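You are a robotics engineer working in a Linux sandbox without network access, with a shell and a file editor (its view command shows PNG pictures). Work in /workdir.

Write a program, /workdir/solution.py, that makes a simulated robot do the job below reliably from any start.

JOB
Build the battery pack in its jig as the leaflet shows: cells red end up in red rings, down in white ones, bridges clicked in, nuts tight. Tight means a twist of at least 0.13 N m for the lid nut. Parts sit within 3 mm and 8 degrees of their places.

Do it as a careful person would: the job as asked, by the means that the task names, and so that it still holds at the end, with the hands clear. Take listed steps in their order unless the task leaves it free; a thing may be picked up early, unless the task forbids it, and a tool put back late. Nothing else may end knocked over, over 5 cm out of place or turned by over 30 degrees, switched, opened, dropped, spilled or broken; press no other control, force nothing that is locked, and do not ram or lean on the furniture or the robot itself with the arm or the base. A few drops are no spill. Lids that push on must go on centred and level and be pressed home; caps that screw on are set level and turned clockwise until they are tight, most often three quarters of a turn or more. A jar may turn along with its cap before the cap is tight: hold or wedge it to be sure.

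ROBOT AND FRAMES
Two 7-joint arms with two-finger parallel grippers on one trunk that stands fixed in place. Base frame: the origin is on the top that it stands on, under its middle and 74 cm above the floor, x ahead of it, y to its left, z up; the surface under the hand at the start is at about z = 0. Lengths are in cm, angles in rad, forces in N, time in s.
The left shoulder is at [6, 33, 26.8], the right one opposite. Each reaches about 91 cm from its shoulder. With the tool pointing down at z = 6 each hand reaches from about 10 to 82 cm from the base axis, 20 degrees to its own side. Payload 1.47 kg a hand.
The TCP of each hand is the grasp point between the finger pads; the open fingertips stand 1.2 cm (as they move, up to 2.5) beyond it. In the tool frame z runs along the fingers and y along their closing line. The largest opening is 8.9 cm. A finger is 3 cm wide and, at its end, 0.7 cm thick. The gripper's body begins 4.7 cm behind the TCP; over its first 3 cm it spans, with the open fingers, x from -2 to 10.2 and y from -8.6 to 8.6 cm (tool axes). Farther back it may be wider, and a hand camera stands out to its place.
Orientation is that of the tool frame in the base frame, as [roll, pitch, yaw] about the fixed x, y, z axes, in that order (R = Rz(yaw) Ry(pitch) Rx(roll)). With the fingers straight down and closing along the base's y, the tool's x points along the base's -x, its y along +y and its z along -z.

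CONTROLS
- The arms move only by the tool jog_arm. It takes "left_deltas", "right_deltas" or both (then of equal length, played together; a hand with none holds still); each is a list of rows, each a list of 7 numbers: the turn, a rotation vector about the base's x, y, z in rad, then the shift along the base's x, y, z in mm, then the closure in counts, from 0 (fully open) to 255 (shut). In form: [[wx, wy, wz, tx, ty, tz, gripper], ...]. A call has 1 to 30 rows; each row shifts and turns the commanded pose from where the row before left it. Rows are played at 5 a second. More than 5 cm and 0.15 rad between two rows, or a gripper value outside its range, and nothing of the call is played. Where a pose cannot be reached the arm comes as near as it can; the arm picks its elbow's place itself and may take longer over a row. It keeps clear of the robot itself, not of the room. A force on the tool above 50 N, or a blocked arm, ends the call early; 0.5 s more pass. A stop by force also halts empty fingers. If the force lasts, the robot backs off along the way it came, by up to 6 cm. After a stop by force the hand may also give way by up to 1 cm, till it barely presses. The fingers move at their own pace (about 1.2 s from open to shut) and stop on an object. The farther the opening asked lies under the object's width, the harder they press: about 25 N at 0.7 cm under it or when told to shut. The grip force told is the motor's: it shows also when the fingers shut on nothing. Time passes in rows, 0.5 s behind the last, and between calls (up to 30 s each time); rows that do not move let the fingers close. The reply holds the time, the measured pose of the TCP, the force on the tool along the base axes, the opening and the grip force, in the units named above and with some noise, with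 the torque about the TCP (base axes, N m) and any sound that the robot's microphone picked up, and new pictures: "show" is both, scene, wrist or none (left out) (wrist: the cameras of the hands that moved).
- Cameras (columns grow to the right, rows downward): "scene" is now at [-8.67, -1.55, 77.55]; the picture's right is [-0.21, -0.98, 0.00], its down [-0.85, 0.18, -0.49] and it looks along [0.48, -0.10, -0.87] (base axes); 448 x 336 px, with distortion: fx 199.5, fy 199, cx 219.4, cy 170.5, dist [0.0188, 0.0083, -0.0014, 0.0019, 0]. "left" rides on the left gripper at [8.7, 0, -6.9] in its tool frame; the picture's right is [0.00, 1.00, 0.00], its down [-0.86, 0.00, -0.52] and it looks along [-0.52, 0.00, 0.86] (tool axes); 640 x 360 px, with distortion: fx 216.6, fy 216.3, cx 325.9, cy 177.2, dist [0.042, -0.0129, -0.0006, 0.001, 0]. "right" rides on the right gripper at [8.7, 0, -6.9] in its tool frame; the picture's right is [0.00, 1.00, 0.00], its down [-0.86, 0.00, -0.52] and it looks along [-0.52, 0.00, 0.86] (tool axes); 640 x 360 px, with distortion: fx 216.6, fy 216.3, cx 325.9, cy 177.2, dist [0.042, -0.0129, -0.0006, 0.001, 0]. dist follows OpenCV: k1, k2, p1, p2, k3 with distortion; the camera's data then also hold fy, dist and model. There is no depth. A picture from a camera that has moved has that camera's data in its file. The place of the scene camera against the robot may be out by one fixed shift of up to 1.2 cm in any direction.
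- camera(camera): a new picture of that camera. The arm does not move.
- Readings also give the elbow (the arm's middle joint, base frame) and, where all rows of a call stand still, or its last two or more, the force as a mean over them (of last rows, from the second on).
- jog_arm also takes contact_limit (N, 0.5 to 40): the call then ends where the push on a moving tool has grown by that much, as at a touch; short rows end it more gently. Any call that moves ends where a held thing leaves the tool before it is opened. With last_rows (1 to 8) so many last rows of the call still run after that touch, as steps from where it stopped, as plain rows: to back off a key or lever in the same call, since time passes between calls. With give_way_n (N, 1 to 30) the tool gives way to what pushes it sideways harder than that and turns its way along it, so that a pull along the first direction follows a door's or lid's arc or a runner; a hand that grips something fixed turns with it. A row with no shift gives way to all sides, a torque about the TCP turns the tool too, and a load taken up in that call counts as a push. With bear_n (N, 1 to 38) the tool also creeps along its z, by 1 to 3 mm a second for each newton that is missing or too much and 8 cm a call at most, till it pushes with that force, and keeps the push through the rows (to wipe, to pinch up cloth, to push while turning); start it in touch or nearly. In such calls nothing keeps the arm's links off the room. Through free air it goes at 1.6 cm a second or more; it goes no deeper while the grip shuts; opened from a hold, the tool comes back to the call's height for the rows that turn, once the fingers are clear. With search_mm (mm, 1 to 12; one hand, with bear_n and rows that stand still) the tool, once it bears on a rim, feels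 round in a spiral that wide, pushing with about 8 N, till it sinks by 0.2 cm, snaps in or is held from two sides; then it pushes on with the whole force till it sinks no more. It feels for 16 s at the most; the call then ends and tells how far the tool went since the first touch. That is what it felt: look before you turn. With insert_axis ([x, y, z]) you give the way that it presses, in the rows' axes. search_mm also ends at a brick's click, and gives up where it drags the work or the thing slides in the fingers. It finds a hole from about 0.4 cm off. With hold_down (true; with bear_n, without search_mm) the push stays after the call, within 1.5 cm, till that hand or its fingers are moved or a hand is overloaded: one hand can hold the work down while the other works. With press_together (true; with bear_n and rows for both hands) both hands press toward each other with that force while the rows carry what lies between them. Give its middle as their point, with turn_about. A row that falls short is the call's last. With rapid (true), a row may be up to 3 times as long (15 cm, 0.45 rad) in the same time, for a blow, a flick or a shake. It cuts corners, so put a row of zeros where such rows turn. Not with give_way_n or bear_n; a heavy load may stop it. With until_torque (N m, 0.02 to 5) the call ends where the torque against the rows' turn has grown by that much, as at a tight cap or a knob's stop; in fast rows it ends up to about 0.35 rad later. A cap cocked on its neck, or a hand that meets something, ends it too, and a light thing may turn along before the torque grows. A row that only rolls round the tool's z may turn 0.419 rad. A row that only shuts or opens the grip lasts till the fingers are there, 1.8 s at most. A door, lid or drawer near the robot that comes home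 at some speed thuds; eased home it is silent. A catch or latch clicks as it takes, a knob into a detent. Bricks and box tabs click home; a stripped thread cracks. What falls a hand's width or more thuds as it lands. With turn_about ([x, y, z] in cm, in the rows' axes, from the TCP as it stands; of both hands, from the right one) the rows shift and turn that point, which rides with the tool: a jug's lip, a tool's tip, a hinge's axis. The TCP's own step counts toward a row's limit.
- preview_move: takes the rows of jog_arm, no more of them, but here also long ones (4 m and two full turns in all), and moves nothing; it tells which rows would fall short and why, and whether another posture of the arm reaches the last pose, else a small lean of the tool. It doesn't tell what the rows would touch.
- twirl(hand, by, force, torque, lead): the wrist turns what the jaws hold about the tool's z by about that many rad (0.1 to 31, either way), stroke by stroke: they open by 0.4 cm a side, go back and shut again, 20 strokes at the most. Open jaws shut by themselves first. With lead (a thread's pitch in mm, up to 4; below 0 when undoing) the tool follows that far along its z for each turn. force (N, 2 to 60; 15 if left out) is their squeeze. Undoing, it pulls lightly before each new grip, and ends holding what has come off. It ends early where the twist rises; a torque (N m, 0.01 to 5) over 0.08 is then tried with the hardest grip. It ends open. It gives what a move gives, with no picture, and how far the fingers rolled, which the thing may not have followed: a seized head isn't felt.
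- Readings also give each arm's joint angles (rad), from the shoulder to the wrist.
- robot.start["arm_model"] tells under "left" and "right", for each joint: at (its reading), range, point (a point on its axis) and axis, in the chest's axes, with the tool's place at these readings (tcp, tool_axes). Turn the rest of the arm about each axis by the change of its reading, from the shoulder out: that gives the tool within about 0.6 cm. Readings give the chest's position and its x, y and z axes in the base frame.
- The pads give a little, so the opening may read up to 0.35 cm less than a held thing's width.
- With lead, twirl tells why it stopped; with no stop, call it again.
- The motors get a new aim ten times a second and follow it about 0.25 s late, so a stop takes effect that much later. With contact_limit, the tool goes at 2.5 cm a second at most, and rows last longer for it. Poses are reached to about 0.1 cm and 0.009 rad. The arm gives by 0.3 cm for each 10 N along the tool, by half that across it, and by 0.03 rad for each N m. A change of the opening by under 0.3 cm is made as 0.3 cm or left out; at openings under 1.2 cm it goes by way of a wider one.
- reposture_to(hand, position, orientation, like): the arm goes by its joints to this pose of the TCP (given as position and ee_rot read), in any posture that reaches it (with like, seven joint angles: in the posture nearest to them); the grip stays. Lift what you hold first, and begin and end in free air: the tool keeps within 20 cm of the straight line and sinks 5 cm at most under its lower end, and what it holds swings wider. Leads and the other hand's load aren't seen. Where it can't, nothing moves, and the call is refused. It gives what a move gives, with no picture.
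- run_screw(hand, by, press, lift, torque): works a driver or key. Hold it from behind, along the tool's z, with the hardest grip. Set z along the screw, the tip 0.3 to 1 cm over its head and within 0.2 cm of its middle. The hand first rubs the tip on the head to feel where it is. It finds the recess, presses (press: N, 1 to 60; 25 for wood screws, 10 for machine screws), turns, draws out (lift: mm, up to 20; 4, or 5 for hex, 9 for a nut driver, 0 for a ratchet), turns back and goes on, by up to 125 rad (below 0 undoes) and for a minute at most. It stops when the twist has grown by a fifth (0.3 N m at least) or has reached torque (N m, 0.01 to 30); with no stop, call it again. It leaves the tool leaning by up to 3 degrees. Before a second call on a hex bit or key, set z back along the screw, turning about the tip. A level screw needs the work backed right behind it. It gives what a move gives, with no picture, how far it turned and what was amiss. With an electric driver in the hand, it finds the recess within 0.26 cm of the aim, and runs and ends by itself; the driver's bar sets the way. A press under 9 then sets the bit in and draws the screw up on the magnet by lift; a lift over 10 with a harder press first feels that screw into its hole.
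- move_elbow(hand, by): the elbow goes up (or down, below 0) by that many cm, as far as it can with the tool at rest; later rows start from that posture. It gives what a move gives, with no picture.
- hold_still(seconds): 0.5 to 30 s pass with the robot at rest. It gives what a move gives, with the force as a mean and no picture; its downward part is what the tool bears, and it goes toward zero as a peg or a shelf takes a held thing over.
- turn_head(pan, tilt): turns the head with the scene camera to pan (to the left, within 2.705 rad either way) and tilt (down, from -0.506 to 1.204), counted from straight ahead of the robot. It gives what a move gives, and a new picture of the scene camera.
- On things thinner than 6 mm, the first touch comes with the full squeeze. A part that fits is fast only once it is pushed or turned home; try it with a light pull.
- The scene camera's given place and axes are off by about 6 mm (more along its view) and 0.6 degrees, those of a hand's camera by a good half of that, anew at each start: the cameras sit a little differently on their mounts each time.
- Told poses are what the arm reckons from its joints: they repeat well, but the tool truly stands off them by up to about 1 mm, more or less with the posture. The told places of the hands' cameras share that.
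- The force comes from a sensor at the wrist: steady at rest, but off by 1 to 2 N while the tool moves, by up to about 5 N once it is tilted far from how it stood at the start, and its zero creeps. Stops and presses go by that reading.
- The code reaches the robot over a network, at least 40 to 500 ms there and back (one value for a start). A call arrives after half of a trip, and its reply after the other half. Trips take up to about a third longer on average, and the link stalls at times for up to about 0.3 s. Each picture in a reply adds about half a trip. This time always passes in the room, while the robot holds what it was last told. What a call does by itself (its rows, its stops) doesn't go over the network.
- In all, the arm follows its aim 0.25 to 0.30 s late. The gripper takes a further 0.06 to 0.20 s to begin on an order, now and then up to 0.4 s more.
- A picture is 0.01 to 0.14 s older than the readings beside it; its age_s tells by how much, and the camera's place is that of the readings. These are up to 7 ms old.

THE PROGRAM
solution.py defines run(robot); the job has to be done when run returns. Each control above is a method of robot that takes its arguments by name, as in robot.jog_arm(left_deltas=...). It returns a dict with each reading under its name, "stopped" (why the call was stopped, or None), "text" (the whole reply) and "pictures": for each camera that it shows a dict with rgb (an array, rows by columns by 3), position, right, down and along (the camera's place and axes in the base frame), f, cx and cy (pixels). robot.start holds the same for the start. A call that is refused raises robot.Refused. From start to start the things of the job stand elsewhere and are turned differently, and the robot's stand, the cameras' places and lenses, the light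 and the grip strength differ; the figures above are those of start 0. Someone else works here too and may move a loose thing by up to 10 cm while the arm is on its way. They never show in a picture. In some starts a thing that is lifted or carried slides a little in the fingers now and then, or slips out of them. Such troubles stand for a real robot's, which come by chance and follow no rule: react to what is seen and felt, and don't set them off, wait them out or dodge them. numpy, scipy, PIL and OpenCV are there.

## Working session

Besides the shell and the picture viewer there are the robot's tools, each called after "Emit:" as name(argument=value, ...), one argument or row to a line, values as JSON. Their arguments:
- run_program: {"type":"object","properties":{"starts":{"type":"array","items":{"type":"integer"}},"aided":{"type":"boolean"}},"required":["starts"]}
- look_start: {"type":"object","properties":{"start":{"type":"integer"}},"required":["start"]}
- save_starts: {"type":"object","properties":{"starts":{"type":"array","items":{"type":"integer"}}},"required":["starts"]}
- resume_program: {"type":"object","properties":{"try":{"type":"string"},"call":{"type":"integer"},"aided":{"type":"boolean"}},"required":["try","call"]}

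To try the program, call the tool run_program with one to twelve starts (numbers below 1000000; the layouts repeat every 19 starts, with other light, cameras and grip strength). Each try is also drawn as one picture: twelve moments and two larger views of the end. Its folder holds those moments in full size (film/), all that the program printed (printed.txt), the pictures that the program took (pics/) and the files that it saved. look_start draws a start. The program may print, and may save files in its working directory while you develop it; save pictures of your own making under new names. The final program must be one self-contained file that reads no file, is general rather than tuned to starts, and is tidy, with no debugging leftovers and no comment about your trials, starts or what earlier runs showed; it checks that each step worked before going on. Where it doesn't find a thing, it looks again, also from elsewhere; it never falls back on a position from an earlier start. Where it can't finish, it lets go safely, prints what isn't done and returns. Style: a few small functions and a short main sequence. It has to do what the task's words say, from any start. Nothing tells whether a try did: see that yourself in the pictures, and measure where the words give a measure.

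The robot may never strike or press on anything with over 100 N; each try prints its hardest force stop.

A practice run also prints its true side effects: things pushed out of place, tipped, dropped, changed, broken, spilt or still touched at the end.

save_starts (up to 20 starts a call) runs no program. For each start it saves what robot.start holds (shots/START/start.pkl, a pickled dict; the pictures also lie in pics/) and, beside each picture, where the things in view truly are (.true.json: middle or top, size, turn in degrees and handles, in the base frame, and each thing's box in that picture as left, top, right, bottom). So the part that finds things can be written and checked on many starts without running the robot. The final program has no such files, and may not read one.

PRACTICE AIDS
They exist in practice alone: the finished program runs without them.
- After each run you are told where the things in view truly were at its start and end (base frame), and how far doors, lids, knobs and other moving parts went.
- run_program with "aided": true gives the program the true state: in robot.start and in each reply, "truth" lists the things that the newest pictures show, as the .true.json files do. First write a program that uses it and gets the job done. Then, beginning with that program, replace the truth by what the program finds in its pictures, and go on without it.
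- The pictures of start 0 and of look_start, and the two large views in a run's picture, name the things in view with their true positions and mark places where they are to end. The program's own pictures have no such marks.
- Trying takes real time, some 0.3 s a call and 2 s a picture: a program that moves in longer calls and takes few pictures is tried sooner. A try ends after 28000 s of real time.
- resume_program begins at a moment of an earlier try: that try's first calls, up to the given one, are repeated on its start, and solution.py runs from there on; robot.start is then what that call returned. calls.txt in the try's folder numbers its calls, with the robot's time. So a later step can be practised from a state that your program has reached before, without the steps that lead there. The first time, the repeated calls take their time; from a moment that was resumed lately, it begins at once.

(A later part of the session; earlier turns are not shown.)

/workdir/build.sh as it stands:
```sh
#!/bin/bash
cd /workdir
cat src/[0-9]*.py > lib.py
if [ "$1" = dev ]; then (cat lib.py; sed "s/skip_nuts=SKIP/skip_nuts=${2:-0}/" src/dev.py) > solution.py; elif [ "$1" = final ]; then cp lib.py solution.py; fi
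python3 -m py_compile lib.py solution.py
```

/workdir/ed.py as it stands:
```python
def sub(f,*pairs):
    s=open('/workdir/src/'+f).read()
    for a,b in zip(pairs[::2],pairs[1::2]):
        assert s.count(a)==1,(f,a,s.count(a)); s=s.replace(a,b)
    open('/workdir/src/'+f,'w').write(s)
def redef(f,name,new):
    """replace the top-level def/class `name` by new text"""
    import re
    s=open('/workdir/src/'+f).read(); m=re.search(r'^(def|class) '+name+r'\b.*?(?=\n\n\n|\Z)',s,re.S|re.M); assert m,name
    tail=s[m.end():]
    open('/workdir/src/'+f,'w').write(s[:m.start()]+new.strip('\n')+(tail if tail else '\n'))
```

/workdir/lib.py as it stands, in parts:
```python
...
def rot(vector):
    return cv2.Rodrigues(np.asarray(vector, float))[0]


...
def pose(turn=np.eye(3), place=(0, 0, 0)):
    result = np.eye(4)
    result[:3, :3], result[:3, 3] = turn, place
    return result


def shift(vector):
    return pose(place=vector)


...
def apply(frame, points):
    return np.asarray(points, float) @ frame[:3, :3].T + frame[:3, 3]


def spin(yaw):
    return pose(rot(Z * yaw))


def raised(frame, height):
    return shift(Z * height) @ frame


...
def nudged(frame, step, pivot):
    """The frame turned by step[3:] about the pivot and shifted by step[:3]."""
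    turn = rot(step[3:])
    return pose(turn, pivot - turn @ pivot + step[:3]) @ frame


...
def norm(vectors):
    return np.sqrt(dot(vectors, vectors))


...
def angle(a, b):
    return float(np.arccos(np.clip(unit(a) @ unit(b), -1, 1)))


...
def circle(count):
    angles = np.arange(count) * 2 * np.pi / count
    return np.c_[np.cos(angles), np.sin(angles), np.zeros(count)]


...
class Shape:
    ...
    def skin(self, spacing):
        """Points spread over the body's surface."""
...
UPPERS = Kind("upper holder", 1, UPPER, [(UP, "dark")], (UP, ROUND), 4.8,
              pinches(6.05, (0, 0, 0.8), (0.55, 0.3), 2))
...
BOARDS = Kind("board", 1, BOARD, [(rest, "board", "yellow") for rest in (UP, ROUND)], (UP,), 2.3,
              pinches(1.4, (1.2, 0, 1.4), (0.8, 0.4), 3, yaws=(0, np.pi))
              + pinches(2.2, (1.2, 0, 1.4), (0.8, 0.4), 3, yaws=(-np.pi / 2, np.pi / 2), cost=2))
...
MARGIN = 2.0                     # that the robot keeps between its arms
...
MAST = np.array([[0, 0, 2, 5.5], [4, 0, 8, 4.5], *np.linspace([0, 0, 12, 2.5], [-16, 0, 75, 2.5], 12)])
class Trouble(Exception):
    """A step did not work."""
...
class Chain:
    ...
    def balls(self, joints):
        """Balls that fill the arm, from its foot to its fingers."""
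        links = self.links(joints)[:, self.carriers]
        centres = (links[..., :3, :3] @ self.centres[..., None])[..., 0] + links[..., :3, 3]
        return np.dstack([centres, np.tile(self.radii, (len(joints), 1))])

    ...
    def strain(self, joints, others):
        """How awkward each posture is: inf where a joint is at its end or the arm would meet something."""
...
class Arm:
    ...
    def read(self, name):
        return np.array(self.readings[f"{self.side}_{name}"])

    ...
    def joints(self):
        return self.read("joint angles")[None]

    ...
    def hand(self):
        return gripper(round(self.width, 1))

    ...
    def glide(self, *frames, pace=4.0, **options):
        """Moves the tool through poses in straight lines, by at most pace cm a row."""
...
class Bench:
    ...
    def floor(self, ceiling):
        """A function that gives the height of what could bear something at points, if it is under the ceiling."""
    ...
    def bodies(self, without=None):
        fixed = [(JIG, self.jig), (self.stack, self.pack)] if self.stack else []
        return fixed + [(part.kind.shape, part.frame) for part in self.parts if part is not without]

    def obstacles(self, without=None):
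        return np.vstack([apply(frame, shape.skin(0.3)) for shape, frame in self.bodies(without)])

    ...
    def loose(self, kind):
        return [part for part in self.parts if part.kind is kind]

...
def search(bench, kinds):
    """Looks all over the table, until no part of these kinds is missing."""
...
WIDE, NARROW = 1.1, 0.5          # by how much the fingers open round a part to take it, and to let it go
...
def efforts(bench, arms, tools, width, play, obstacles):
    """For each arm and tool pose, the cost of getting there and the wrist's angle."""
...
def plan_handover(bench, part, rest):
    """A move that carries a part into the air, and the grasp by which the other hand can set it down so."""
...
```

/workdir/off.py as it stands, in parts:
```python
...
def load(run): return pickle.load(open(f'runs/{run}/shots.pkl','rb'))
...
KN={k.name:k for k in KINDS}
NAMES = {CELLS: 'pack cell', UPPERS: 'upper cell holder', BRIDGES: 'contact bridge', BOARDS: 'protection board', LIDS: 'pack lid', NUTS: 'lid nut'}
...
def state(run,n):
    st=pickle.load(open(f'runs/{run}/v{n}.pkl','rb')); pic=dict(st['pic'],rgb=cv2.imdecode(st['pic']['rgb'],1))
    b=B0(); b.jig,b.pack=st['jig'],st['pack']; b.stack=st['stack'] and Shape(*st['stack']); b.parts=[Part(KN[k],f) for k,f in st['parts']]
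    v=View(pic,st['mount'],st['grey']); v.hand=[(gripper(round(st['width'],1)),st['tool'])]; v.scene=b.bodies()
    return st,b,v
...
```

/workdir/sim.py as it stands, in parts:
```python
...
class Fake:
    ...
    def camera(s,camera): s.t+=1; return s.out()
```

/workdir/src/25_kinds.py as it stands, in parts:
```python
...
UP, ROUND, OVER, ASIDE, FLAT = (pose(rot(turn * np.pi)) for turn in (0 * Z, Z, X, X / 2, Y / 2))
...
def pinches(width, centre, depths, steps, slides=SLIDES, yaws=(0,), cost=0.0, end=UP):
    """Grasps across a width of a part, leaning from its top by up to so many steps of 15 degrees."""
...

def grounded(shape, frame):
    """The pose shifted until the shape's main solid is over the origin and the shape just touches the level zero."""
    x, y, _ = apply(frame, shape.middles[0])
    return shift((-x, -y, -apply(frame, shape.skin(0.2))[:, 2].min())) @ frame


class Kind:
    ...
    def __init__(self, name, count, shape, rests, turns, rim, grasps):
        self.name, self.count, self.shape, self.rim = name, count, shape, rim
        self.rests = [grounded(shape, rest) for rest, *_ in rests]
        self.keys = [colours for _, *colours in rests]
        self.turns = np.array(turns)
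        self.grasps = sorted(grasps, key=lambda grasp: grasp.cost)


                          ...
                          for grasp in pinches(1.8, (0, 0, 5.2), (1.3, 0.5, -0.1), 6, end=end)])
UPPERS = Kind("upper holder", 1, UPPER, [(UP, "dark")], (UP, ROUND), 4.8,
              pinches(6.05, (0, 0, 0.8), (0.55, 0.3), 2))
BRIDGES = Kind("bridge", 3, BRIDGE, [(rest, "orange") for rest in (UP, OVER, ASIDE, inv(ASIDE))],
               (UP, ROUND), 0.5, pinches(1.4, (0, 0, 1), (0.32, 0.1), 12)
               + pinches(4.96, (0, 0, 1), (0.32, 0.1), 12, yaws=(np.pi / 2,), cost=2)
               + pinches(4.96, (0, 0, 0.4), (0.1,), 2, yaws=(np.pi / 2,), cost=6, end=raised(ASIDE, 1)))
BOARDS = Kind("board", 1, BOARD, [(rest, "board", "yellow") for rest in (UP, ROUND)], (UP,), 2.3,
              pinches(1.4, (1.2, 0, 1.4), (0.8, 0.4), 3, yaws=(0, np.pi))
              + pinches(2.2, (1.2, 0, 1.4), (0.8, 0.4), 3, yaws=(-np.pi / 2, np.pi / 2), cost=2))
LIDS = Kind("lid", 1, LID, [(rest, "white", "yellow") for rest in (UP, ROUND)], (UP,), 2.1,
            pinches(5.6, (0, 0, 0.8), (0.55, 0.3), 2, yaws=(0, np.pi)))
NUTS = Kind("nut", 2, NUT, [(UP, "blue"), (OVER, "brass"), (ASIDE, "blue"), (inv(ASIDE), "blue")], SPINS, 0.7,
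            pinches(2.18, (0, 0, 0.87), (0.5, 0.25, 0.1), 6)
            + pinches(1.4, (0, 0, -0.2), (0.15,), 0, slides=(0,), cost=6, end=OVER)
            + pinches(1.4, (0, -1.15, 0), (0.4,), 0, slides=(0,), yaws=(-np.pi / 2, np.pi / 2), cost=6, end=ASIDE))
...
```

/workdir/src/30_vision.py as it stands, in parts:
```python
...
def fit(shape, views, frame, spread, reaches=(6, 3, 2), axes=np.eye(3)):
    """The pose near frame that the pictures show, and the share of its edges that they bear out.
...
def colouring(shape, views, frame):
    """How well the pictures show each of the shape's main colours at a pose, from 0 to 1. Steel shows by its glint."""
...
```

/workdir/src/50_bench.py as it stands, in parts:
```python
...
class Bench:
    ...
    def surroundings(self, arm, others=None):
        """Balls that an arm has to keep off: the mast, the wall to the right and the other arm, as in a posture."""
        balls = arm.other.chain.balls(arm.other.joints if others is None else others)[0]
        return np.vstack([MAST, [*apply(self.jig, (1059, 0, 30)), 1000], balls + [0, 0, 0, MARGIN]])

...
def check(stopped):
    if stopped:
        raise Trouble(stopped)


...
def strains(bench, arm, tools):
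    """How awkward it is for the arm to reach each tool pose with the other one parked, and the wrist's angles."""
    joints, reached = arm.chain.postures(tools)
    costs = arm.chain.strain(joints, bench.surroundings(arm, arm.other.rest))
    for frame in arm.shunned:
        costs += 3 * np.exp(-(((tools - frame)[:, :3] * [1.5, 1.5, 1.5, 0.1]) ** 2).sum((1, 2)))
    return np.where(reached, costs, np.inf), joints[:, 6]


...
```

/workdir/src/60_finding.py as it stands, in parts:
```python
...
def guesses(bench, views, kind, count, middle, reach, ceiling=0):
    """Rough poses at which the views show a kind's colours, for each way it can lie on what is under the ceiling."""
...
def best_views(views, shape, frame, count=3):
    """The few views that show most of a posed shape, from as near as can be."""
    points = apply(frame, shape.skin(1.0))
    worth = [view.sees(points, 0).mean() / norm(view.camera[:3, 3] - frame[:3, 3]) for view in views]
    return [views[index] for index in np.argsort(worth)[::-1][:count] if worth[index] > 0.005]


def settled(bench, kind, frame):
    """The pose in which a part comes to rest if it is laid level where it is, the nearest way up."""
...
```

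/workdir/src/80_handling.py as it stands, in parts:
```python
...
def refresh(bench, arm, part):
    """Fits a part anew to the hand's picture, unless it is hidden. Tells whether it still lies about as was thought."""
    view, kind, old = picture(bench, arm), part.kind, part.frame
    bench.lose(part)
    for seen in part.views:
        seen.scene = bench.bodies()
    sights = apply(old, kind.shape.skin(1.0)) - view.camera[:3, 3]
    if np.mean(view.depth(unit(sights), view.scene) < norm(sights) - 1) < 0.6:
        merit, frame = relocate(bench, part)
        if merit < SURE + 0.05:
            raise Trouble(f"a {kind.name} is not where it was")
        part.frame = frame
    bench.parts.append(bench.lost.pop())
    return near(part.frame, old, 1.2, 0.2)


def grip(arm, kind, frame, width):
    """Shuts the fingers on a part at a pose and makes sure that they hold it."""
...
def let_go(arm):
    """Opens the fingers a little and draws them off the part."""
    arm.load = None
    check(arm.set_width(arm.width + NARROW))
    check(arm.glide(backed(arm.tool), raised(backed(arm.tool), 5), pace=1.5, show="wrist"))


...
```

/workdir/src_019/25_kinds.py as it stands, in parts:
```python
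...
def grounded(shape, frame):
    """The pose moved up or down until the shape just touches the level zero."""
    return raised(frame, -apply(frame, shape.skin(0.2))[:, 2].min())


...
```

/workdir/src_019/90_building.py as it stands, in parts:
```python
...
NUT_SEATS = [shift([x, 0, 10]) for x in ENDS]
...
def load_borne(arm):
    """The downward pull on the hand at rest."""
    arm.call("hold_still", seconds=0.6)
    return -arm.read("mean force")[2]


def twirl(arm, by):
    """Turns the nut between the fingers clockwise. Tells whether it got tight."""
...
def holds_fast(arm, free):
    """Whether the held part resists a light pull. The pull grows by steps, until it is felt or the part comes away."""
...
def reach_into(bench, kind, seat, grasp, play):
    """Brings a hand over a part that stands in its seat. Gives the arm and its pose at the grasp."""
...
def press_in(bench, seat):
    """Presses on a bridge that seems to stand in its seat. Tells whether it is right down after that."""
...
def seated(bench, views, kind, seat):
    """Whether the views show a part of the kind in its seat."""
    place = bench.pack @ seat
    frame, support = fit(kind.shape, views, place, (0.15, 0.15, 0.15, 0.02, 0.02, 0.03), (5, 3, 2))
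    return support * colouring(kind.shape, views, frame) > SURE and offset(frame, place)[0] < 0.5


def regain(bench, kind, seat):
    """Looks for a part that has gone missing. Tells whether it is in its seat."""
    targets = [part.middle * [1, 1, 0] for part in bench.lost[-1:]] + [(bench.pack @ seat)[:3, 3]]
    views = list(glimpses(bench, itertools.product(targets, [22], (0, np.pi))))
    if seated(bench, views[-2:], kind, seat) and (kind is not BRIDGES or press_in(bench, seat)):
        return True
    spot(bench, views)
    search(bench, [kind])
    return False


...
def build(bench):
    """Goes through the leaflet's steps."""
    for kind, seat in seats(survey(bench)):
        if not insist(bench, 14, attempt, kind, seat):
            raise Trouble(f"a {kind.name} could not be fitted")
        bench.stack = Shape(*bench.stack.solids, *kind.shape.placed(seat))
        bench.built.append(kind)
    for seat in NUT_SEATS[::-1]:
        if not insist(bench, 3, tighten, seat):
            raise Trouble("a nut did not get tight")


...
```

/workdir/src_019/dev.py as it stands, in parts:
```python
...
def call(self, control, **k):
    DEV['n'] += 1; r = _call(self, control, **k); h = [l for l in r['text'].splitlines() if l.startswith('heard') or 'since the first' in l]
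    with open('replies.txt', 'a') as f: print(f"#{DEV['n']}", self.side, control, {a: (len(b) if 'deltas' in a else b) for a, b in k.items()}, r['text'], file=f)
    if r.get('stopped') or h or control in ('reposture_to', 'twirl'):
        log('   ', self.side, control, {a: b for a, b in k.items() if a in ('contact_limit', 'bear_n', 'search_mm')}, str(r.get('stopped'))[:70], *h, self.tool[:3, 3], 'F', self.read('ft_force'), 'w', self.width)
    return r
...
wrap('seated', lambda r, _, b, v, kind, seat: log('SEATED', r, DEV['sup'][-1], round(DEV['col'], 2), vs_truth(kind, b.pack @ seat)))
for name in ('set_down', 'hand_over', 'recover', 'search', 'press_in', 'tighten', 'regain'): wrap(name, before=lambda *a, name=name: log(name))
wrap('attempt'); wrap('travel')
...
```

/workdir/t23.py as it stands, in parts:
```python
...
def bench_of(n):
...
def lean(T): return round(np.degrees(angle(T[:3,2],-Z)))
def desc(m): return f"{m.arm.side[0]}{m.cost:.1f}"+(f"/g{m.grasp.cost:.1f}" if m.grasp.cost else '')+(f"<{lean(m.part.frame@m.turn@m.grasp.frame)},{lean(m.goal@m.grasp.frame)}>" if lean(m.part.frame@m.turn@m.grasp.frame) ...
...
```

View /workdir/v/a.png

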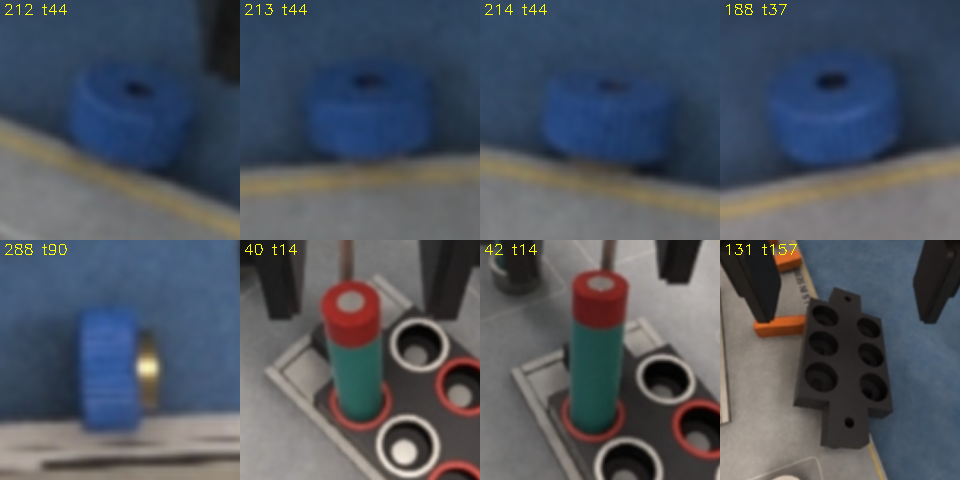

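```bash
cd /workdir && cat > /tmp/e.py <<'EOF'
from ed import *
redef('60_finding.py','examine','''
def uneven(bench, kind, frame):
    """Whether there is a step or a thing under a posed part, so that it may lie at any slant."""
    points = apply(frame, kind.shape.skin(0.3))
    return np.ptp(bench.floor(points[:, 2].min() + 2)(points[:, None] + circle(6) * 0.4)) > 0.1


def best(fits):
    return max(fits, key=lambda result: result[0])


def slanted(views, shape, frame, reach):
    """Fits a shape at any slant. Gives a merit, less a little for that freedom, and its pose."""
    frame, support = fit(shape, views, frame, (0.4, 0.4, 0.4, 0.25, 0.25, 0.2), (reach, reach // 2 + 1, 3, 2))
    return support * colouring(shape, views, frame) - 0.1, frame


def examine(bench, views, kind, frame, reach):
    """Fits a part within reach pixels of a pose, at rest on the table if it may be. Gives a merit and its pose."""
    views, support = best_views(views, kind.shape, frame), 0.0
    for reaches in ((reach, reach // 2 + 1), (2, 2)) * bool(views):
        frame, support = fit(kind.shape, views, settled(bench, kind, frame), (0.6, 0.6, 0, 0, 0, 0.25), reaches)
    merit = support * colouring(kind.shape, views, frame)
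    if 0.08 < merit < 0.75 and uneven(bench, kind, frame):
        return best([(merit, frame), slanted(views, kind.shape, frame, reach)])
    return merit, frame
''')
redef('60_finding.py','relocate','''
def relocate(bench, part):
    """The merit and the pose of a part in its newest view. Earlier views help to tell a slant."""
    kind, newest = part.kind, [part.views[-1]]
    merit, frame = examine(bench, newest, kind, part.frame, 8)
    if merit < 0.75:
        lowest = apply(part.frame, kind.shape.skin(1.0))[:, 2].min()
        starts = guesses(bench, newest, kind, 1, part.middle, (5, 5), lowest + 0.6)
        merit, frame = best([(merit + 0.05, frame), *(examine(bench, newest, kind, start, 8) for start in starts)])
    if merit < 0.85 and uneven(bench, kind, frame):
        views, middle = best_views(part.views, kind.shape, frame), apply(frame, kind.shape.middle)
        starts = [nudged(frame, np.r_[0 * Z, tip], middle) for tip in circle(6) * 0.5]
        fits = [examine(bench, views, kind, frame, 6), *(slanted(views, kind.shape, start, 6) for start in starts)]
        if best(fits)[0] > merit / 2:
            frame = fit(kind.shape, newest, best(fits)[1], (0.2, 0.2, 0, 0, 0, 0.03), (3, 2))[0]
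    return merit, frame
''')
EOF
PYTHONPATH=. python3 /tmp/e.py && ./build.sh && export OMP_NUM_THREADS=1; time ( (python3 t45.py 0/2 > /tmp/a.txt &  python3 t45.py 1/2 > /tmp/b.txt; wait) ); cat /tmp/a.txt /tmp/b.txt | sort
```

```text
015_start61:143 bridge true 41 old 17 was 26 now t39 m0.67 d0.46 views 16
015_start61:145 bridge true 41 old 26 was 16 now t39 m0.78 d0.46 views 16
015_start61:147 bridge true 41 old 16 was 13 now t37 m0.73 d0.69 views 16
015_start67:288 nut true 90 old 73 was 6 now t39 m0.32 d2.33 views 3
015_start73:136 bridge true 90 old 75 was 76 now t80 m0.67 d0.19 views 16
018_start80:153 bridge true 41 old 25 was 38 now t38 m0.50 d0.41 views 16
018_start85:214 nut true 44 old 0 was 0 now t0 m0.55 d0.57 views 16
019_start1012:131 upper holder true 157 old 0 was 11 now t23 m0.31 d1.16 views 5
019_start1012:132 upper holder true 157 old 11 was 22 now t10 m0.45 d0.55 views 6
019_start1012:171 upper holder true 158 old 22 was 21 now t14 m0.44 d0.53 views 7
019_start1020:261 bridge true 154 old 156 was 174 now t170 m0.60 d0.58 views 9
019_start1020:264 bridge true 154 old 174 was 163 now t174 m0.69 d0.58 views 10
019_start1020:265 bridge true 154 old 163 was 163 now t174 m0.67 d0.64 views 11
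019_start1020:40 cell true 14 old 10 was 8 now t0 m0.47 d1.32 views 7
019_start1020:41 cell true 14 old 8 was 174 now t13 m0.40 d0.13 views 8
019_start1020:42 cell true 14 old 174 was 180 now t180 m0.54 d0.97 views 9
019_start92:141 bridge true 90 old 67 was 81 now t81 m0.74 d0.20 views 16
019_start94:148 bridge true 90 old 62 was 92 now t90 m0.43 d0.10 views 16
board 13 median [0.756 0.    0.118 2.36 ] 90% [0.817 1.01  0.223 3.607]
board 9 median [0.707 0.    0.088 2.536] 90% [0.827 1.417 0.221 3.523]
bridge 34 median [0.704 0.    0.14  0.849] 90% [0.853 3.064 0.286 3.315]
bridge 45 median [0.782 0.    0.132 0.863] 90% [0.86  2.322 0.291 3.508]
cell 18 median [0.765 0.    0.116 1.763] 90% [0.791 0.    0.182 3.058]
cell 27 median [0.753 0.    0.112 1.905] 90% [0.786 0.    0.251 3.099]
lid 1 median [0.811 0.    0.215 2.225] 90% [0.811 0.    0.215 2.225]
lid 2 median [0.831 0.    0.15  1.441] 90% [0.863 0.    0.225 2.458]
nut 11 median [0.833 0.    0.084 0.208] 90% [0.929 2.39  0.247 2.73 ]
nut 11 median [0.851 0.    0.111 0.19 ] 90% [0.905 3.013 0.27  2.466]
upper holder 5 median [0.838 0.26  0.167 3.481] 90% [ 0.882 88.413  0.4    4.737]
upper holder 5 median [0.852 0.697 0.112 0.284] 90% [  0.876 139.687   0.91    4.571]
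real	3m41.310s
user	6m52.054s
sys	0m1.788s
```

```bash
cd /workdir && cat > t46.py <<'EOF'
from off import *
import sys,glob,re,time,lib
L=[o for o in pickle.load(open('looks.pkl','rb')) if 10<o[4]<60 and o[2] in('bridge','nut')]
_fit=lib.fit; last=[]
def fit2(shape,views,frame,spread,*a,**k):
    r=_fit(shape,views,frame,spread,*a,**k)
    if spread==(0.2, 0.2, 0, 0, 0, 0.03): last[:]=[frame,r[0]]
    return r
lib.fit=fit2
for run,n,kn,tf,tt,p in L:
    st,b,v=state(run,n); kind=KN[kn]
    part=min(b.loose(kind),key=lambda q:norm(q.middle-p)); b.parts.remove(part)
    have=sorted(m for m in (int(re.search(r'v(\d+)\.',f)[1]) for f in glob.glob(f'runs/{run}/v*.pkl')) if 5<m<n)[-15:]
    for m in have:
        s2,_,v2=state(run,m)
        if any(norm(np.array(t['centre'])-p)<.25 for t in s2['truth'] if t['name']==NAMES[kind]): part.views.append(v2)
    part.views.append(v); last[:]=[]
    for w in part.views: w.scene=b.bodies()
    m,f=relocate(b,part); t=np.degrees(angle(f[:3,2],Z))
    print(f'{run}:{n}',kn,tt,f't{t:.0f}',*[(apply(g,kind.shape.middle)-p).round(2) for g in last or [f]],'cams',[np.round(w.camera[:3,3]-p).astype(int) for w in best_views(part.views,kind.shape,f)])
EOF
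OMP_NUM_THREADS=1 python3 t46.py
```

```text
015_start61:118 bridge 14 t14 [ 0.03  0.08 -0.03] cams [array([ 8,  7, 13]), array([22, 25, 19]), array([22, 26, 25])]
015_start61:141 bridge 41 t41 [-0.09 -0.03 -0.06] [-0.09 -0.03 -0.06] cams [array([-4,  7, 15]), array([  1, -10,  14]), array([14, -1, 19])]
015_start61:143 bridge 41 t39 [-0.13  0.16 -0.4 ] [-0.17  0.15 -0.4 ] cams [array([-4,  7, 15]), array([  1, -10,  14]), array([ 1, -6, 17])]
015_start61:145 bridge 41 t39 [-0.14  0.17 -0.4 ] [-0.14  0.16 -0.4 ] cams [array([-4,  7, 15]), array([  1, -10,  14]), array([ 1, -6, 17])]
015_start61:147 bridge 41 t37 [-0.19  0.21 -0.62] [-0.22  0.22 -0.62] cams [array([-4,  7, 15]), array([  1, -10,  14]), array([ 1, -6, 17])]
015_start72:188 nut 37 t35 [0.02 0.08 0.1 ] [0.04 0.09 0.1 ] cams [array([ 3, -4, 16]), array([-6,  2, 17]), array([-9, -3, 26])]
015_start75:108 bridge 14 t14 [ 0.02  0.15 -0.  ] cams [array([ 8,  4, 16]), array([-3, 18, 15]), array([22, 25, 20])]
015_start75:110 bridge 14 t14 [ 0.02  0.16 -0.  ] cams [array([ 8,  4, 16]), array([ 9,  3, 16]), array([-3, 18, 15])]
018_start80:126 bridge 14 t18 [-0.04 -0.05 -0.02] [-0.04 -0.   -0.02] cams [array([ 6,  7, 15]), array([-5, 23, 15]), array([23, 25, 20])]
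018_start80:153 bridge 41 t38 [-0.38 -0.11 -0.12] [-0.38 -0.11 -0.12] cams [array([ 7,  8, 14]), array([-5,  8, 15]), array([ 6, -8, 15])]
018_start80:154 bridge 41 t39 [-0.11  0.08  0.08] [-0.12  0.06  0.08] cams [array([ 7,  8, 14]), array([ 5,  6, 16]), array([-5,  8, 15])]
018_start85:212 nut 44 t46 [-0.12 -0.24  0.05] [ 0.03 -0.15  0.05] cams [array([ 3,  1, 16]), array([-6, -4, 18]), array([-13,  -6,  24])]
018_start85:213 nut 44 t41 [-0.03 -0.23  0.18] [-0.02 -0.2   0.18] cams [array([ 3,  1, 16]), array([-6,  1, 17]), array([-6, -4, 18])]
018_start85:214 nut 44 t0 [ 0.37 -0.21 -0.35] [ 0.43 -0.1  -0.35] cams [array([ 3,  1, 16]), array([-8, -2, 15]), array([-6,  1, 17])]
018_start91:201 nut 37 t35 [ 0.03  0.07 -0.01] [ 0.04  0.05 -0.01] cams [array([ 3, -4, 16]), array([-6,  1, 17]), array([-13,   9,  25])]
018_start91:202 nut 37 t36 [0.02 0.04 0.02] [ 0.02 -0.    0.02] cams [array([ 3, -4, 16]), array([-7,  1, 16]), array([-6,  1, 17])]
019_start94:122 bridge 14 t14 [-0.01 -0.03 -0.02] cams [array([ 8,  3, 15]), array([ 7,  0, 21]), array([-3, 17, 15])]
019_start94:123 bridge 14 t14 [-0.06 -0.02 -0.02] cams [array([ 8,  3, 15]), array([ 8,  2, 15]), array([ 7,  0, 21])]
019_start99:110 bridge 41 t38 [-0.05  0.02 -0.08] [-0.03 -0.01 -0.08] cams [array([-3,  8, 16]), array([-5,  8, 16]), array([14, -2, 20])]
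019_start99:128 bridge 14 t14 [ 0.02 -0.13 -0.03] cams [array([ 7,  7, 16]), array([ 7, 15, 21]), array([-2, 15, 23])]
```

```bash
cd /workdir && cat > /tmp/e.py <<'EOF'
from ed import *
sub('60_finding.py','''        if best(fits)[0] > merit / 2:
            frame = fit(kind.shape, newest, best(fits)[1], (0.2, 0.2, 0, 0, 0, 0.03), (3, 2))[0]
''','''        if best(fits)[0] > merit / 2:
            frame = max(best(fits)[1], grounded(kind.shape, best(fits)[1]), key=lambda frame: frame[2, 3])
            frame = fit(kind.shape, newest, frame, (0.3, 0.3, 0, 0, 0, 0.03), (5, 3, 2))[0]
''')
sub('25_kinds.py','''    """The pose shifted until the shape's main solid is over the origin and the shape just touches the level zero."""
    x, y, _ = apply(frame, shape.middles[0])
    return shift((-x, -y, -apply(frame, shape.skin(0.2))[:, 2].min())) @ frame''','''    """The pose moved up or down until the shape just touches the level zero."""
    return raised(frame, -apply(frame, shape.skin(0.2))[:, 2].min())''',
'''[grounded(shape, rest) for rest, *_ in rests]''','''[grounded(shape, rest @ shift(-shape.middles[0])) for rest, *_ in rests]''',
'''[(UP, "dark")], (UP, ROUND), 4.8,
              pinches(6.05, (0, 0, 0.8), (0.55, 0.3), 2))''','''[(UP, "dark"), (OVER, "dark")], (UP, ROUND), 4.8,
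              pinches(6.05, (0, 0, 0.8), (0.55, 0.3), 2) + from_below(6.05, 2.8, 0.6))''',
'''[(rest, "board", "yellow") for rest in (UP, ROUND)], (UP,), 2.3,''','''[(UP, "board", "yellow"), (ROUND, "board", "yellow"), (OVER, "board")], (UP,), 2.3,''',
'''yaws=(-np.pi / 2, np.pi / 2), cost=2))
LIDS''','''yaws=(-np.pi / 2, np.pi / 2), cost=2)
              + from_below(4.0, 3.2, 0.1))
LIDS''',
'''[(rest, "white", "yellow") for rest in (UP, ROUND)], (UP,), 2.1,
            pinches(5.6, (0, 0, 0.8), (0.55, 0.3), 2, yaws=(0, np.pi)))''','''[(UP, "white", "yellow"), (ROUND, "white", "yellow"), (OVER, "white")], (UP,), 2.1,
            pinches(5.6, (0, 0, 0.8), (0.55, 0.3), 2, yaws=(0, np.pi)) + from_below(5.6, 3.2, 0.6))''',
'''def grounded(''','''def from_below(width, along, level):
    """Grasps of a part that lies upside down, toward either end, which leave its middle free for the other hand."""
    return [grasp for x in (-along, along)
            for grasp in pinches(width, (x, 0, -level), (0.5, 0.2), 2, (0,), (0, np.pi), cost=6, end=OVER)]


def grounded(''')
sub('50_bench.py','''        return np.vstack([MAST, [*apply(self.jig, (1059, 0, 30)), 1000], balls + [0, 0, 0, MARGIN]])''',
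'''        balls[:, 3] += MARGIN + 1.5 * (np.arange(len(balls)) < 9)
        return np.vstack([MAST, [*apply(self.jig, (1059, 0, 30)), 1000], balls])''',
'''    costs = arm.chain.strain(joints, bench.surroundings(arm, arm.other.rest))
    for frame in arm.shunned:
        costs += 3 * np.exp(-(((tools - frame)[:, :3] * [1.5, 1.5, 1.5, 0.1]) ** 2).sum((1, 2)))
    return np.where(reached, costs, np.inf), joints[:, 6]''',
'''    costs = arm.chain.strain(joints, bench.surroundings(arm, arm.other.rest))
    apart = ((tools - np.reshape(arm.shunned, (-1, 1, 4, 4))) ** 2).sum(2) * [2, 2, 2, 0.01]
    costs = costs * (1 + np.exp(-apart[..., 3]).sum(0)) + 3 * np.exp(-apart.sum(2)).sum(0)
    return np.where(reached, costs, np.inf), joints[:, 6]''')
redef('90_building.py','tighten','''
def reach_nut(bench, seat, height):
    """Puts open fingers round a nut that stands so high over its seat. Gives the arm."""
    grasp = NUTS.grasps[0]
    arm, tool = reach_into(bench, NUTS, seat, grasp._replace(frame=raised(grasp.frame, height)), WIDE)
    check(arm.glide(tool, pace=0.4, contact_limit=6))
    return arm


def try_nut(bench, seat):
    """Makes sure that a nut which is seen on its rod is on the thread, or else takes it off."""
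    arm = reach_nut(bench, seat, 0.5)
    free = load_borne(arm)
    grip(arm, NUTS, raised(bench.pack @ seat, 0.6), NUTS.grasps[0].width)
    if not holds_fast(arm, free):
        raise Trouble("a nut lay loose on its rod")
    let_go(arm)
    return True


def tighten(bench, seat):
    """Turns a nut that is on its rod until it is tight. Tells whether it got so."""
    arm = reach_nut(bench, seat, 0.15)
    tight = any(twirl(arm, 20) for _ in range(4))
    let_go(arm)
    return tight
''')
sub('90_building.py','''    if seated(bench, views[-2:], kind, seat) and (kind is not BRIDGES or press_in(bench, seat)):
''','''    secure = {BRIDGES: press_in, NUTS: try_nut}.get(kind)
    if seated(bench, views[-2:], kind, seat) and (not secure or secure(bench, seat)):
''','for seat in NUT_SEATS[::-1]:','for seat in NUT_SEATS[1], NUT_SEATS[0], NUT_SEATS[1]:')
import re
for f in ('80_handling.py','90_building.py'):
    s=open('src/'+f).read(); s=s.replace('a {kind.name}','the {kind.name}'); open('src/'+f,'w').write(s)
sub('dev.py',"'press_in', 'tighten', 'regain')","'press_in', 'tighten', 'regain', 'try_nut')",
"control in ('reposture_to', 'twirl'):","control in ('reposture_to', 'twirl'):\n        h += [l for l in r['text'].splitlines() if 'rolled' in l]")
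EOF
PYTHONPATH=. python3 /tmp/e.py && ./build.sh && grep -n "kind.name" src/[0-9]*.py | cut -c1-170; cat t23.py t32.py; grep -n "rests\[" src/[0-9]*.py
```

```text
src/80_handling.py:26:            raise Trouble(f"the {kind.name} is not where it was")
src/80_handling.py:37:        raise Trouble(f"the fingers missed the {kind.name}")
src/80_handling.py:71:        raise Trouble(f"the {kind.name} is not in the hand as it was")
src/80_handling.py:92:        raise Trouble(f"there is no place to set the {kind.name} down")
src/80_handling.py:130:        raise Trouble(f"there is no way to take the {kind.name}")
src/90_building.py:124:        raise Trouble(f"the {kind.name} cannot be reached in its seat")
src/90_building.py:196:        raise Trouble(f"no {kind.name} was found")
src/90_building.py:210:        raise Trouble(f"the {kind.name} lies askew in the fingers")
src/90_building.py:217:                raise Trouble(f"the {kind.name} is not seen in its place")
src/90_building.py:219:    raise Trouble(f"the {kind.name} did not go into its place")
src/90_building.py:250:            raise Trouble(f"the {kind.name} could not be fitted")
src/90_building.py:272:        left = [kind.name for kind in KINDS if bench.built.count(kind) < kind.count]
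"""offline planning test on the true layouts"""
from sim import *
import sys,time
KIND={'pack cell':CELLS,'upper cell hol':UPPERS,'contact bridge':BRIDGES,'protection boa':BOARDS,'pack lid':LIDS,'lid nut':NUTS}
def bench_of(n):
    b=Bench(Fake(n)); T=truth(n); L=[t for t in T if t[0].startswith('lower')][0][1]
    b.jig=b.pack=shift([*L[:2],.8])@spin(-np.pi/2); b.stack=lower_holder(['red','white']*3)
    for name,c,yaw,tl,_ in T:
        if name not in KIND: continue
        k=KIND[name]; r=UP if tl<60 else OVER if tl>120 else k.rests[2]
        f=shift(c)@spin(np.radians(yaw+90*(k is BRIDGES or (k is CELLS and tl==90))))@pose(r[:3,:3])@shift(-k.shape.middle)
        if k is NUTS and tl>20: f=shift(c)@pose(rot(Y*np.radians(tl)))@shift(-k.shape.middle)
        else: f=settled(b,k,f)
        b.parts.append(Part(k,f))
    return b
def lean(T): return round(np.degrees(angle(T[:3,2],-Z)))
def desc(m): return f"{m.arm.side[0]}{m.cost:.1f}"+(f"/g{m.grasp.cost:.1f}" if m.grasp.cost else '')+(f"<{lean(m.part.frame@m.turn@m.grasp.frame)},{lean(m.goal@m.grasp.frame)}>" if lean(m.part.frame@m.turn@m.grasp.frame)+lean(m.goal@m.grasp.frame) else '')
def go(n):
    b=bench_of(n); out=[]; t0=time.time(); b.arms[1].parked=True
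    for kind,seat in seats(['red','white']*3):
        for it in range(3):
            parts = [part for part in b.loose(kind) if kind is not NUTS or part.frame[2, 2] > 0.998]
            grasps = [grasp for grasp in kind.grasps if grasp.cost < (0.1 if kind is NUTS else 3) and (seat @ grasp.frame)[2, 2] < -0.8]
            m=plan(b,parts,b.pack@seat@kind.turns,grasps)
            if m:
                out.append(kind.name[:2]+':'+desc(m)); b.parts.remove(m.part); m.arm.parked=False; m.arm.other.parked=True; break
            rest=kind.rests[int(seat[2,2]<0)]; p=sorted(b.loose(kind), key=lambda part: angle(part.frame[2, :3], rest[2, :3]))[0]; B=berths(b,kind,rest,p); t1=time.time()
            m=plan(b,[p],B,kind.grasps)
            if m: out.append(f'[RELAY {kind.name} {p.middle.round()} {desc(m)} to {m.goal[:2,3].round()} {time.time()-t1:.0f}s]'); p.frame=m.goal; continue
            m,g=plan_handover(b,p,rest)
            if m: out.append(f'[HANDOVER {kind.name} {p.middle.round()} {desc(m)} g{g.cost:.1f} {time.time()-t1:.0f}s]'); p.frame=B[0]; continue
            out.append(f'[NONE {kind.name} {p.middle.round()} {len(B)}]'); b.parts.remove(p); break
        b.stack=Shape(*b.stack.solids,*kind.shape.placed(seat))
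    print(n,f'{time.time()-t0:.0f}s',*[o for o in out if len(sys.argv)>1 or not re.fullmatch(r'..:.[0-4]\.\d',o)],flush=True)
if __name__=='__main__':
    from multiprocessing import Pool
    Pool(2).map(go,[int(a) for a in sys.argv[1:]] or range(19),1)
from t23 import *
b=bench_of(4); b.parts=[p for p in b.parts if p.kind is NUTS][:1]; p=b.parts[0]
for tilt in (0.75,np.pi/2,np.pi):
  for place,yaw in (((38,-3,.8),0.3),((20,12,.8),2),((14,-8,0),-1),((44,-20,0),1)):
    p.frame=shift(place)@spin(yaw)@grounded(NUT,pose(rot(Y*tilt))); t=time.time(); out=None
    m=plan(b,[p],berths(b,NUTS,UP,p),NUTS.grasps)
    if m: out=desc(m)
    else:
        m,g=plan_handover(b,p,UP); out=m and ('HO',desc(m),round(g.cost,1),m.grasp.width)
    print(round(tilt,2),place,out,round(time.time()-t,1))
src/60_finding.py:181:        adopt(bench, views, CELLS, [bench.jig @ shift([*cup, 0]) @ rest for cup in CUPS for rest in CELLS.rests[:2]])
src/90_building.py:204:        relay(bench, parts, kind.rests[int(seat[2, 2] < 0)])
src/90_building.py:240:    cells = [(CELLS, shift([*pocket, 0.4]) @ CELLS.rests[colour != "red"]) for pocket, colour in zip(POCKETS, colours)]
```

```bash
cd /workdir && cat > /tmp/e.py <<'EOF'
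from ed import *
sub('60_finding.py','if 0.08 < merit < 0.75 and uneven(bench, kind, frame):','if 0.08 < merit < (0.75 if uneven(bench, kind, frame) else 0.4):',
'if merit < 0.85 and uneven(bench, kind, frame):','if merit < (0.85 if uneven(bench, kind, frame) else 0.45):')
EOF
PYTHONPATH=. python3 /tmp/e.py && ./build.sh && cat > t47.py <<'EOF'
from t23 import *
for kind in (UPPERS,LIDS,BOARDS):
  b=bench_of(4); b.parts=[p for p in b.parts if p.kind is kind][:1]; p=b.parts[0]
  for turn in (OVER,OVER@pose(rot(X*.45)),OVER@pose(rot(Y*.3))):
   for place,yaw in (((40,-20,0),0.3),((20,16,.8),2),((12,-12,0),-1)):
    p.frame=shift(place)@spin(yaw)@grounded(kind.shape,turn); t=time.time()
    m,g=plan_handover(b,p,kind.rests[0]); print(kind.name,place,m and (desc(m),round(g.cost,1),m.grasp.width),round(time.time()-t,1))
EOF
export OMP_NUM_THREADS=1; (python3 t45.py 0/1 'upper holder' lid board > /tmp/a.txt & python3 t47.py > /tmp/b.txt; wait); cat /tmp/a.txt /tmp/b.txt; python3 t23.py
```

```text
019_start1012:131 upper holder true 157 old 0 was 11 now t23 m0.31 d1.16 views 5
019_start1012:132 upper holder true 157 old 11 was 22 now t10 m0.45 d0.51 views 6
019_start1012:171 upper holder true 158 old 22 was 21 now t14 m0.44 d0.52 views 7
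board 17 median [0.717 0.    0.119 2.539] 90% [0.81  1.361 0.21  3.848]
upper holder 12 median [0.845 0.13  0.108 1.347] 90% [  0.901 142.552   0.523   5.219]
lid 5 median [0.812 0.    0.056 0.222] 90% [0.868 0.    0.079 2.357]
upper holder (40, -20, 0) ('l10.8/g6.0<0,90>', np.float64(1.8), 6.05) 3.2
upper holder (20, 16, 0.8) ('r10.6/g6.0<0,90>', np.float64(1.8), 6.05) 4.1
upper holder (12, -12, 0) ('l11.0/g6.0<0,90>', np.float64(1.8), 6.05) 2.9
upper holder (40, -20, 0) None 0.0
upper holder (20, 16, 0.8) None 0.0
upper holder (12, -12, 0) None 0.0
upper holder (40, -20, 0) ('l10.7/g6.0<17,90>', np.float64(1.8), 6.05) 2.9
upper holder (20, 16, 0.8) ('r10.8/g6.0<17,90>', np.float64(1.8), 6.05) 3.5
upper holder (12, -12, 0) ('l11.3/g6.3<2,86>', np.float64(1.8), 6.05) 3.6
lid (40, -20, 0) None 0.0
lid (20, 16, 0.8) ('r10.8/g6.0<0,90>', np.float64(1.8), 5.6) 1.5
lid (12, -12, 0) ('l11.2/g6.0<0,90>', np.float64(1.8), 5.6) 1.3
lid (40, -20, 0) None 0.0
lid (20, 16, 0.8) None 0.0
lid (12, -12, 0) None 0.0
lid (40, -20, 0) ('l10.9/g6.3<2,86>', np.float64(1.8), 5.6) 2.0
lid (20, 16, 0.8) ('r10.3/g6.3<2,86>', np.float64(1.8), 5.6) 2.9
lid (12, -12, 0) ('l10.7/g6.3<2,86>', np.float64(1.8), 5.6) 3.0
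board (40, -20, 0) ('l8.0/g6.0<0,90>', np.float64(0.0), 4.0) 2.4
board (20, 16, 0.8) ('r8.0/g6.0<0,90>', np.float64(0.0), 4.0) 2.2
board (12, -12, 0) ('l8.3/g6.0<0,90>', np.float64(0.0), 4.0) 2.5
board (40, -20, 0) None 0.0
board (20, 16, 0.8) ('l10.9/g7.8<26,90>', np.float64(0.0), 4.0) 1.2
board (12, -12, 0) None 0.8
board (40, -20, 0) ('l14.5/g8.1<32,86>', np.float64(1.5), 4.0) 1.3
board (20, 16, 0.8) ('r8.4/g6.3<2,86>', np.float64(0.0), 4.0) 2.6
board (12, -12, 0) ('l8.8/g6.3<2,86>', np.float64(0.0), 4.0) 2.9
1 10s ce:l2.1/g0.3<15,15> br:r6.5/g2.1<15,15>
0 11s ce:l2.1/g0.3<15,15> [RELAY bridge [ 31. -15.   2.] l4.4/g2.3<15,15> to [ 26. -16.] 1s] bo:l2.1<7,0>
2 19s [HANDOVER cell [19. 25.  1.] l7.7/g4.3<30,64> g0.0 6s] br:l5.0 [RELAY bridge [ 20. -23.   2.] l5.1/g2.3<15,15> to [36.  8.] 3s] br:r6.9/g2.1<15,15>
3 20s [RELAY cell [12. 19.  1.] l14.6/g6.1<33,60> to [26. 22.] 1s] ce:l2.2/g0.3<15,15> br:l2.7<10,0> [RELAY bridge [ 22. -29.   2.] l4.3/g0.3<15,15> to [36.  8.] 2s] [RELAY bridge [22. -2.  2.] l6.3/g2.3<30,30> to [36.  8.] 2s] bo:l1.7<17,0> li:l2.9<1,0> [RELAY nut [34. -3.  1.] l4.1/g1.8 to [38. 10.] 5s]
5 6s up:l1.5<9,0>
6 8s [RELAY bridge [ 15. -19.   1.] l6.0/g2.3<15,15> to [41.  6.] 2s] li:r3.6<1,0>
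4 19s ce:l2.3/g0.3<15,15> ce:l1.4/g0.3<15,15> ce:l3.0/g0.3<15,15> br:l4.6/g2.0 br:l5.3/g2.0<15,0> [RELAY bridge [ 16. -19.   1.] l5.7/g2.3<23,30> to [21. -6.] 2s] [RELAY nut [35.  8.  1.] l3.4/g1.8 to [38. -6.] 4s]
7 7s ce:l2.8/g0.3<15,15> [RELAY bridge [ 22. -21.   1.] l5.3/g2.3<15,15> to [26. -6.] 1s]
8 21s br:l5.2/g2.1<15,15> [RELAY bridge [ 17. -19.   2.] l4.2/g0.3<15,15> to [36.  0.] 2s] [RELAY bridge [ 20. -42.   2.] r6.5/g2.3<15,15> to [36.  0.] 3s] [RELAY nut [34. -9.  1.] r4.6/g1.8<15,15> to [38. 10.] 6s]
9 18s ce:r3.8/g0.3<15,15> br:r3.6/g2.0 [NONE bridge [  1. -20.   1.] 36] [RELAY bridge [23. -3.  2.] r5.1/g3.8 to [36. 20.] 2s] bo:l4.0/g0.3<21,15> [RELAY nut [41. -7.  1.] l8.3/g4.1<0,45> to [38. 20.] 2s]
11 11s ce:r8.4/g2.1<15,15> br:r3.2/g2.0 br:l6.7/g2.1<10,15>
10 14s ce:l2.5/g0.3<15,15> [RELAY bridge [  7. -20.   1.] r8.9/g4.3<30,30> to [36.  8.] 2s] [RELAY bridge [ 18. -26.   1.] l7.8/g2.3<21,30> to [ 21. -16.] 2s]
12 12s ce:l2.1/g0.3<15,15> br:l4.2/g2.0 [RELAY bridge [ 20. -37.   2.] r7.6/g2.3<30,30> to [36.  6.] 2s]
13 13s ce:l2.3/g0.3<15,15> [RELAY bridge [ 19. -31.   2.] l4.8/g0.3<15,15> to [36. 14.] 2s]
14 6s br:l3.9/g2.0
15 12s br:r6.8/g2.1<15,15> [RELAY nut [ 39. -13.   1.] r3.6/g1.8 to [42.  6.] 4s] [RELAY nut [ 46. -10.   1.] r5.8/g2.3<8,30> to [42. 14.] 1s]
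16 13s ce:l2.3/g0.3<15,15> ce:l1.5/g0.3<15,15> ce:l3.2/g0.3<15,15> up:r2.8<6,0> br:r3.2/g2.0 br:l6.4/g1.8 [HANDOVER bridge [ 15. -14.   1.] l11.6/g7.8<0,45> g0.0 1s] bo:l0.8<9,0>
17 12s [HANDOVER bridge [ 19. -30.   1.] l14.3/g8.7<15,86> g0.0 1s] [RELAY nut [40. -4.  1.] r3.6/g1.5 to [42.  6.] 4s]
18 14s ce:l2.3/g0.3<15,15> [RELAY bridge [ 22. -24.   1.] l5.6/g2.3<7,15> to [41. 16.] 1s] [HANDOVER bridge [20. -0.  1.] l5.4/g3.6<0,45> g0.0 4s]
```

```bash
cd /workdir && grep -n "from \[ *1\.[0-9]* -20\|fell short\|refused" runs/018_start85/log.txt runs/015_start66/log.txt | cut -c1-200; grep "plan \(left\|right\)\|travel TROUBLE\|plan_hand" runs/019_start1008/log.txt | tail -32 | cut -c1-175
```

```text
runs/018_start85/log.txt:104: 360.2 #135 plan right cost 7.7 g4.3 w4.96 lean 30,30 yaw 107,60 from [  1.27 -20.37   0.7 ]
 385.5 #125 plan left cost 3.1 g0.0 w1.4 lean 0,0 yaw -39,0 from [  7.46 -14.46   0.7 ]
 391.2 #127 travel TROUBLE the arm fell short of a pose
 392.8 #128 plan left cost 3.6 g0.0 w1.4 lean 0,0 yaw 141,-180 from [  7.46 -14.46   0.7 ]
 395.3 #130 travel TROUBLE reposture_to was refused: it found no way there; nothing moved
 396.6 #131 plan right cost 3.7 g0.0 w1.4 lean 0,0 yaw -117,0 from [ 29.12 -34.91   1.5 ]
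 450.0 #150 plan left cost 5.7 g2.0 w4.96 lean 0,0 yaw 51,90 from [  7.46 -14.46   0.7 ]
 466.1 #154 travel TROUBLE the arm fell short of a pose
 467.3 #155 plan left cost 5.6 g0.0 w1.4 lean 0,0 yaw -39,0 from [  7.46 -14.46   0.7 ]
 469.9 #157 travel TROUBLE reposture_to was refused: it found no way there; nothing moved
 471.2 #158 plan left cost 6.1 g0.0 w1.4 lean 0,0 yaw 141,-180 from [  7.46 -14.46   0.7 ]
 473.3 #160 travel TROUBLE reposture_to was refused: it found no way there; nothing moved
 474.6 #161 plan left cost 6.5 g2.0 w4.96 lean 0,0 yaw 51,90 from [  7.46 -14.46   0.7 ]
 479.1 #163 travel TROUBLE the arm fell short of a pose
 480.2 #164 plan left cost 7.6 g0.0 w1.4 lean 0,0 yaw -39,0 from [  7.46 -14.46   0.7 ]
 482.9 #166 travel TROUBLE reposture_to was refused: it found no way there; nothing moved
 484.2 #167 plan left cost 8.1 g0.0 w1.4 lean 0,0 yaw 141,-180 from [  7.46 -14.46   0.7 ]
 486.3 #169 travel TROUBLE reposture_to was refused: it found no way there; nothing moved
 487.6 #170 plan left cost 8.4 g2.0 w4.96 lean 0,0 yaw 51,90 from [  7.46 -14.46   0.7 ]
 491.9 #172 travel TROUBLE the arm fell short of a pose
 493.1 #173 plan left cost 9.6 g0.0 w1.4 lean 0,0 yaw -39,0 from [  7.46 -14.46   0.7 ]
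 495.2 #175 travel TROUBLE reposture_to was refused: it found no way there; nothing moved
 496.5 #176 plan left cost 10.1 g0.0 w1.4 lean 0,0 yaw 141,-180 from [  7.46 -14.46   0.7 ]
 498.7 #178 travel TROUBLE reposture_to was refused: it found no way there; nothing moved
 500.0 #179 plan left cost 10.4 g2.0 w4.96 lean 0,0 yaw 51,90 from [  7.46 -14.46   0.7 ]
 504.2 #181 travel TROUBLE the arm fell short of a pose
 505.4 #182 plan left cost 11.6 g0.0 w1.4 lean 0,0 yaw -39,0 from [  7.46 -14.46   0.7 ]
 508.1 #184 travel TROUBLE reposture_to was refused: it found no way there; nothing moved
 509.4 #185 plan left cost 11.7 g2.1 w1.4 lean 15,15 yaw 141,-180 from [  7.46 -14.46   0.7 ]
 537.8 #197 travel TROUBLE the held thing left the tool
 570.4 #206 plan left cost 1.8 g0.0 w1.4 lean 0,0 yaw -4,0 from [ 23.94 -17.88   1.5 ]
 581.5 #207 plan_handover left cost 8.8 g5.1 w4.96 lean 5,90 yaw 85,0 from [ 23.66 -17.99   1.49]
 638.9 #226 travel TROUBLE stopped in row 8 (right hand): the held thing left the tool; the commanded pose is now the measured one
```

```bash
cd /workdir && cat > /tmp/d.py <<'EOF'
from t23 import *
b=bench_of(9); p=min(b.loose(BRIDGES),key=lambda p:p.middle[0]); print(p.frame.round(2), p.middle)
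obs=b.obstacles(p); n=0
for g in BRIDGES.grasps:
    T=p.frame@BRIDGES.turns@g.frame; c=efforts(b,b.arms,T,g.width,WIDE,obs)[0]
    if np.isfinite(c).any(): n+=1; print(round(g.cost,1),g.width,c.round(1).tolist(),[lean(t) for t in T]) if n<12 else 0
print(n)
EOF
OMP_NUM_THREADS=1 PYTHONPATH=. python3 /tmp/d.py; cp lib.py /tmp/lib_new.py; cat src_019/[0-9]*.py > lib.py; OMP_NUM_THREADS=1 PYTHONPATH=. python3 /tmp/d.py; cp /tmp/lib_new.py lib.py
```

```text
Traceback (most recent call last):
  File "/tmp/d.py", line 1, in <module>
    from t23 import *
  File "/workdir/t23.py", line 2, in <module>
    from sim import *
  File "/workdir/sim.py", line 2, in <module>
    from lib import *
  File "/workdir/lib.py", line 10, in <module>
    import cv2
ModuleNotFoundError: No module named 'cv2'
Traceback (most recent call last):
  File "/tmp/d.py", line 1, in <module>
    from t23 import *
  File "/workdir/t23.py", line 2, in <module>
    from sim import *
  File "/workdir/sim.py", line 2, in <module>
    from lib import *
  File "/workdir/lib.py", line 10, in <module>
    import cv2
ModuleNotFoundError: No module named 'cv2'
```

```bash
cd /workdir && echo $PYTHONPATH; cp /tmp/d.py d.py; OMP_NUM_THREADS=1 python3 d.py; cat src_019/[0-9]*.py > lib.py; OMP_NUM_THREADS=1 python3 d.py; cp /tmp/lib_new.py lib.py
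```

```text
[[  0.96  -0.29   0.     1.3 ]
 [  0.29   0.96   0.   -20.4 ]
 [  0.     0.     1.     0.  ]
 [  0.     0.     0.     1.  ]] [  1.3 -20.4   0.7]
0
[[  0.96  -0.29   0.     1.3 ]
 [  0.29   0.96   0.   -20.4 ]
 [  0.     0.     1.     0.  ]
 [  0.     0.     0.     1.  ]] [  1.3 -20.4   0.7]
0
```

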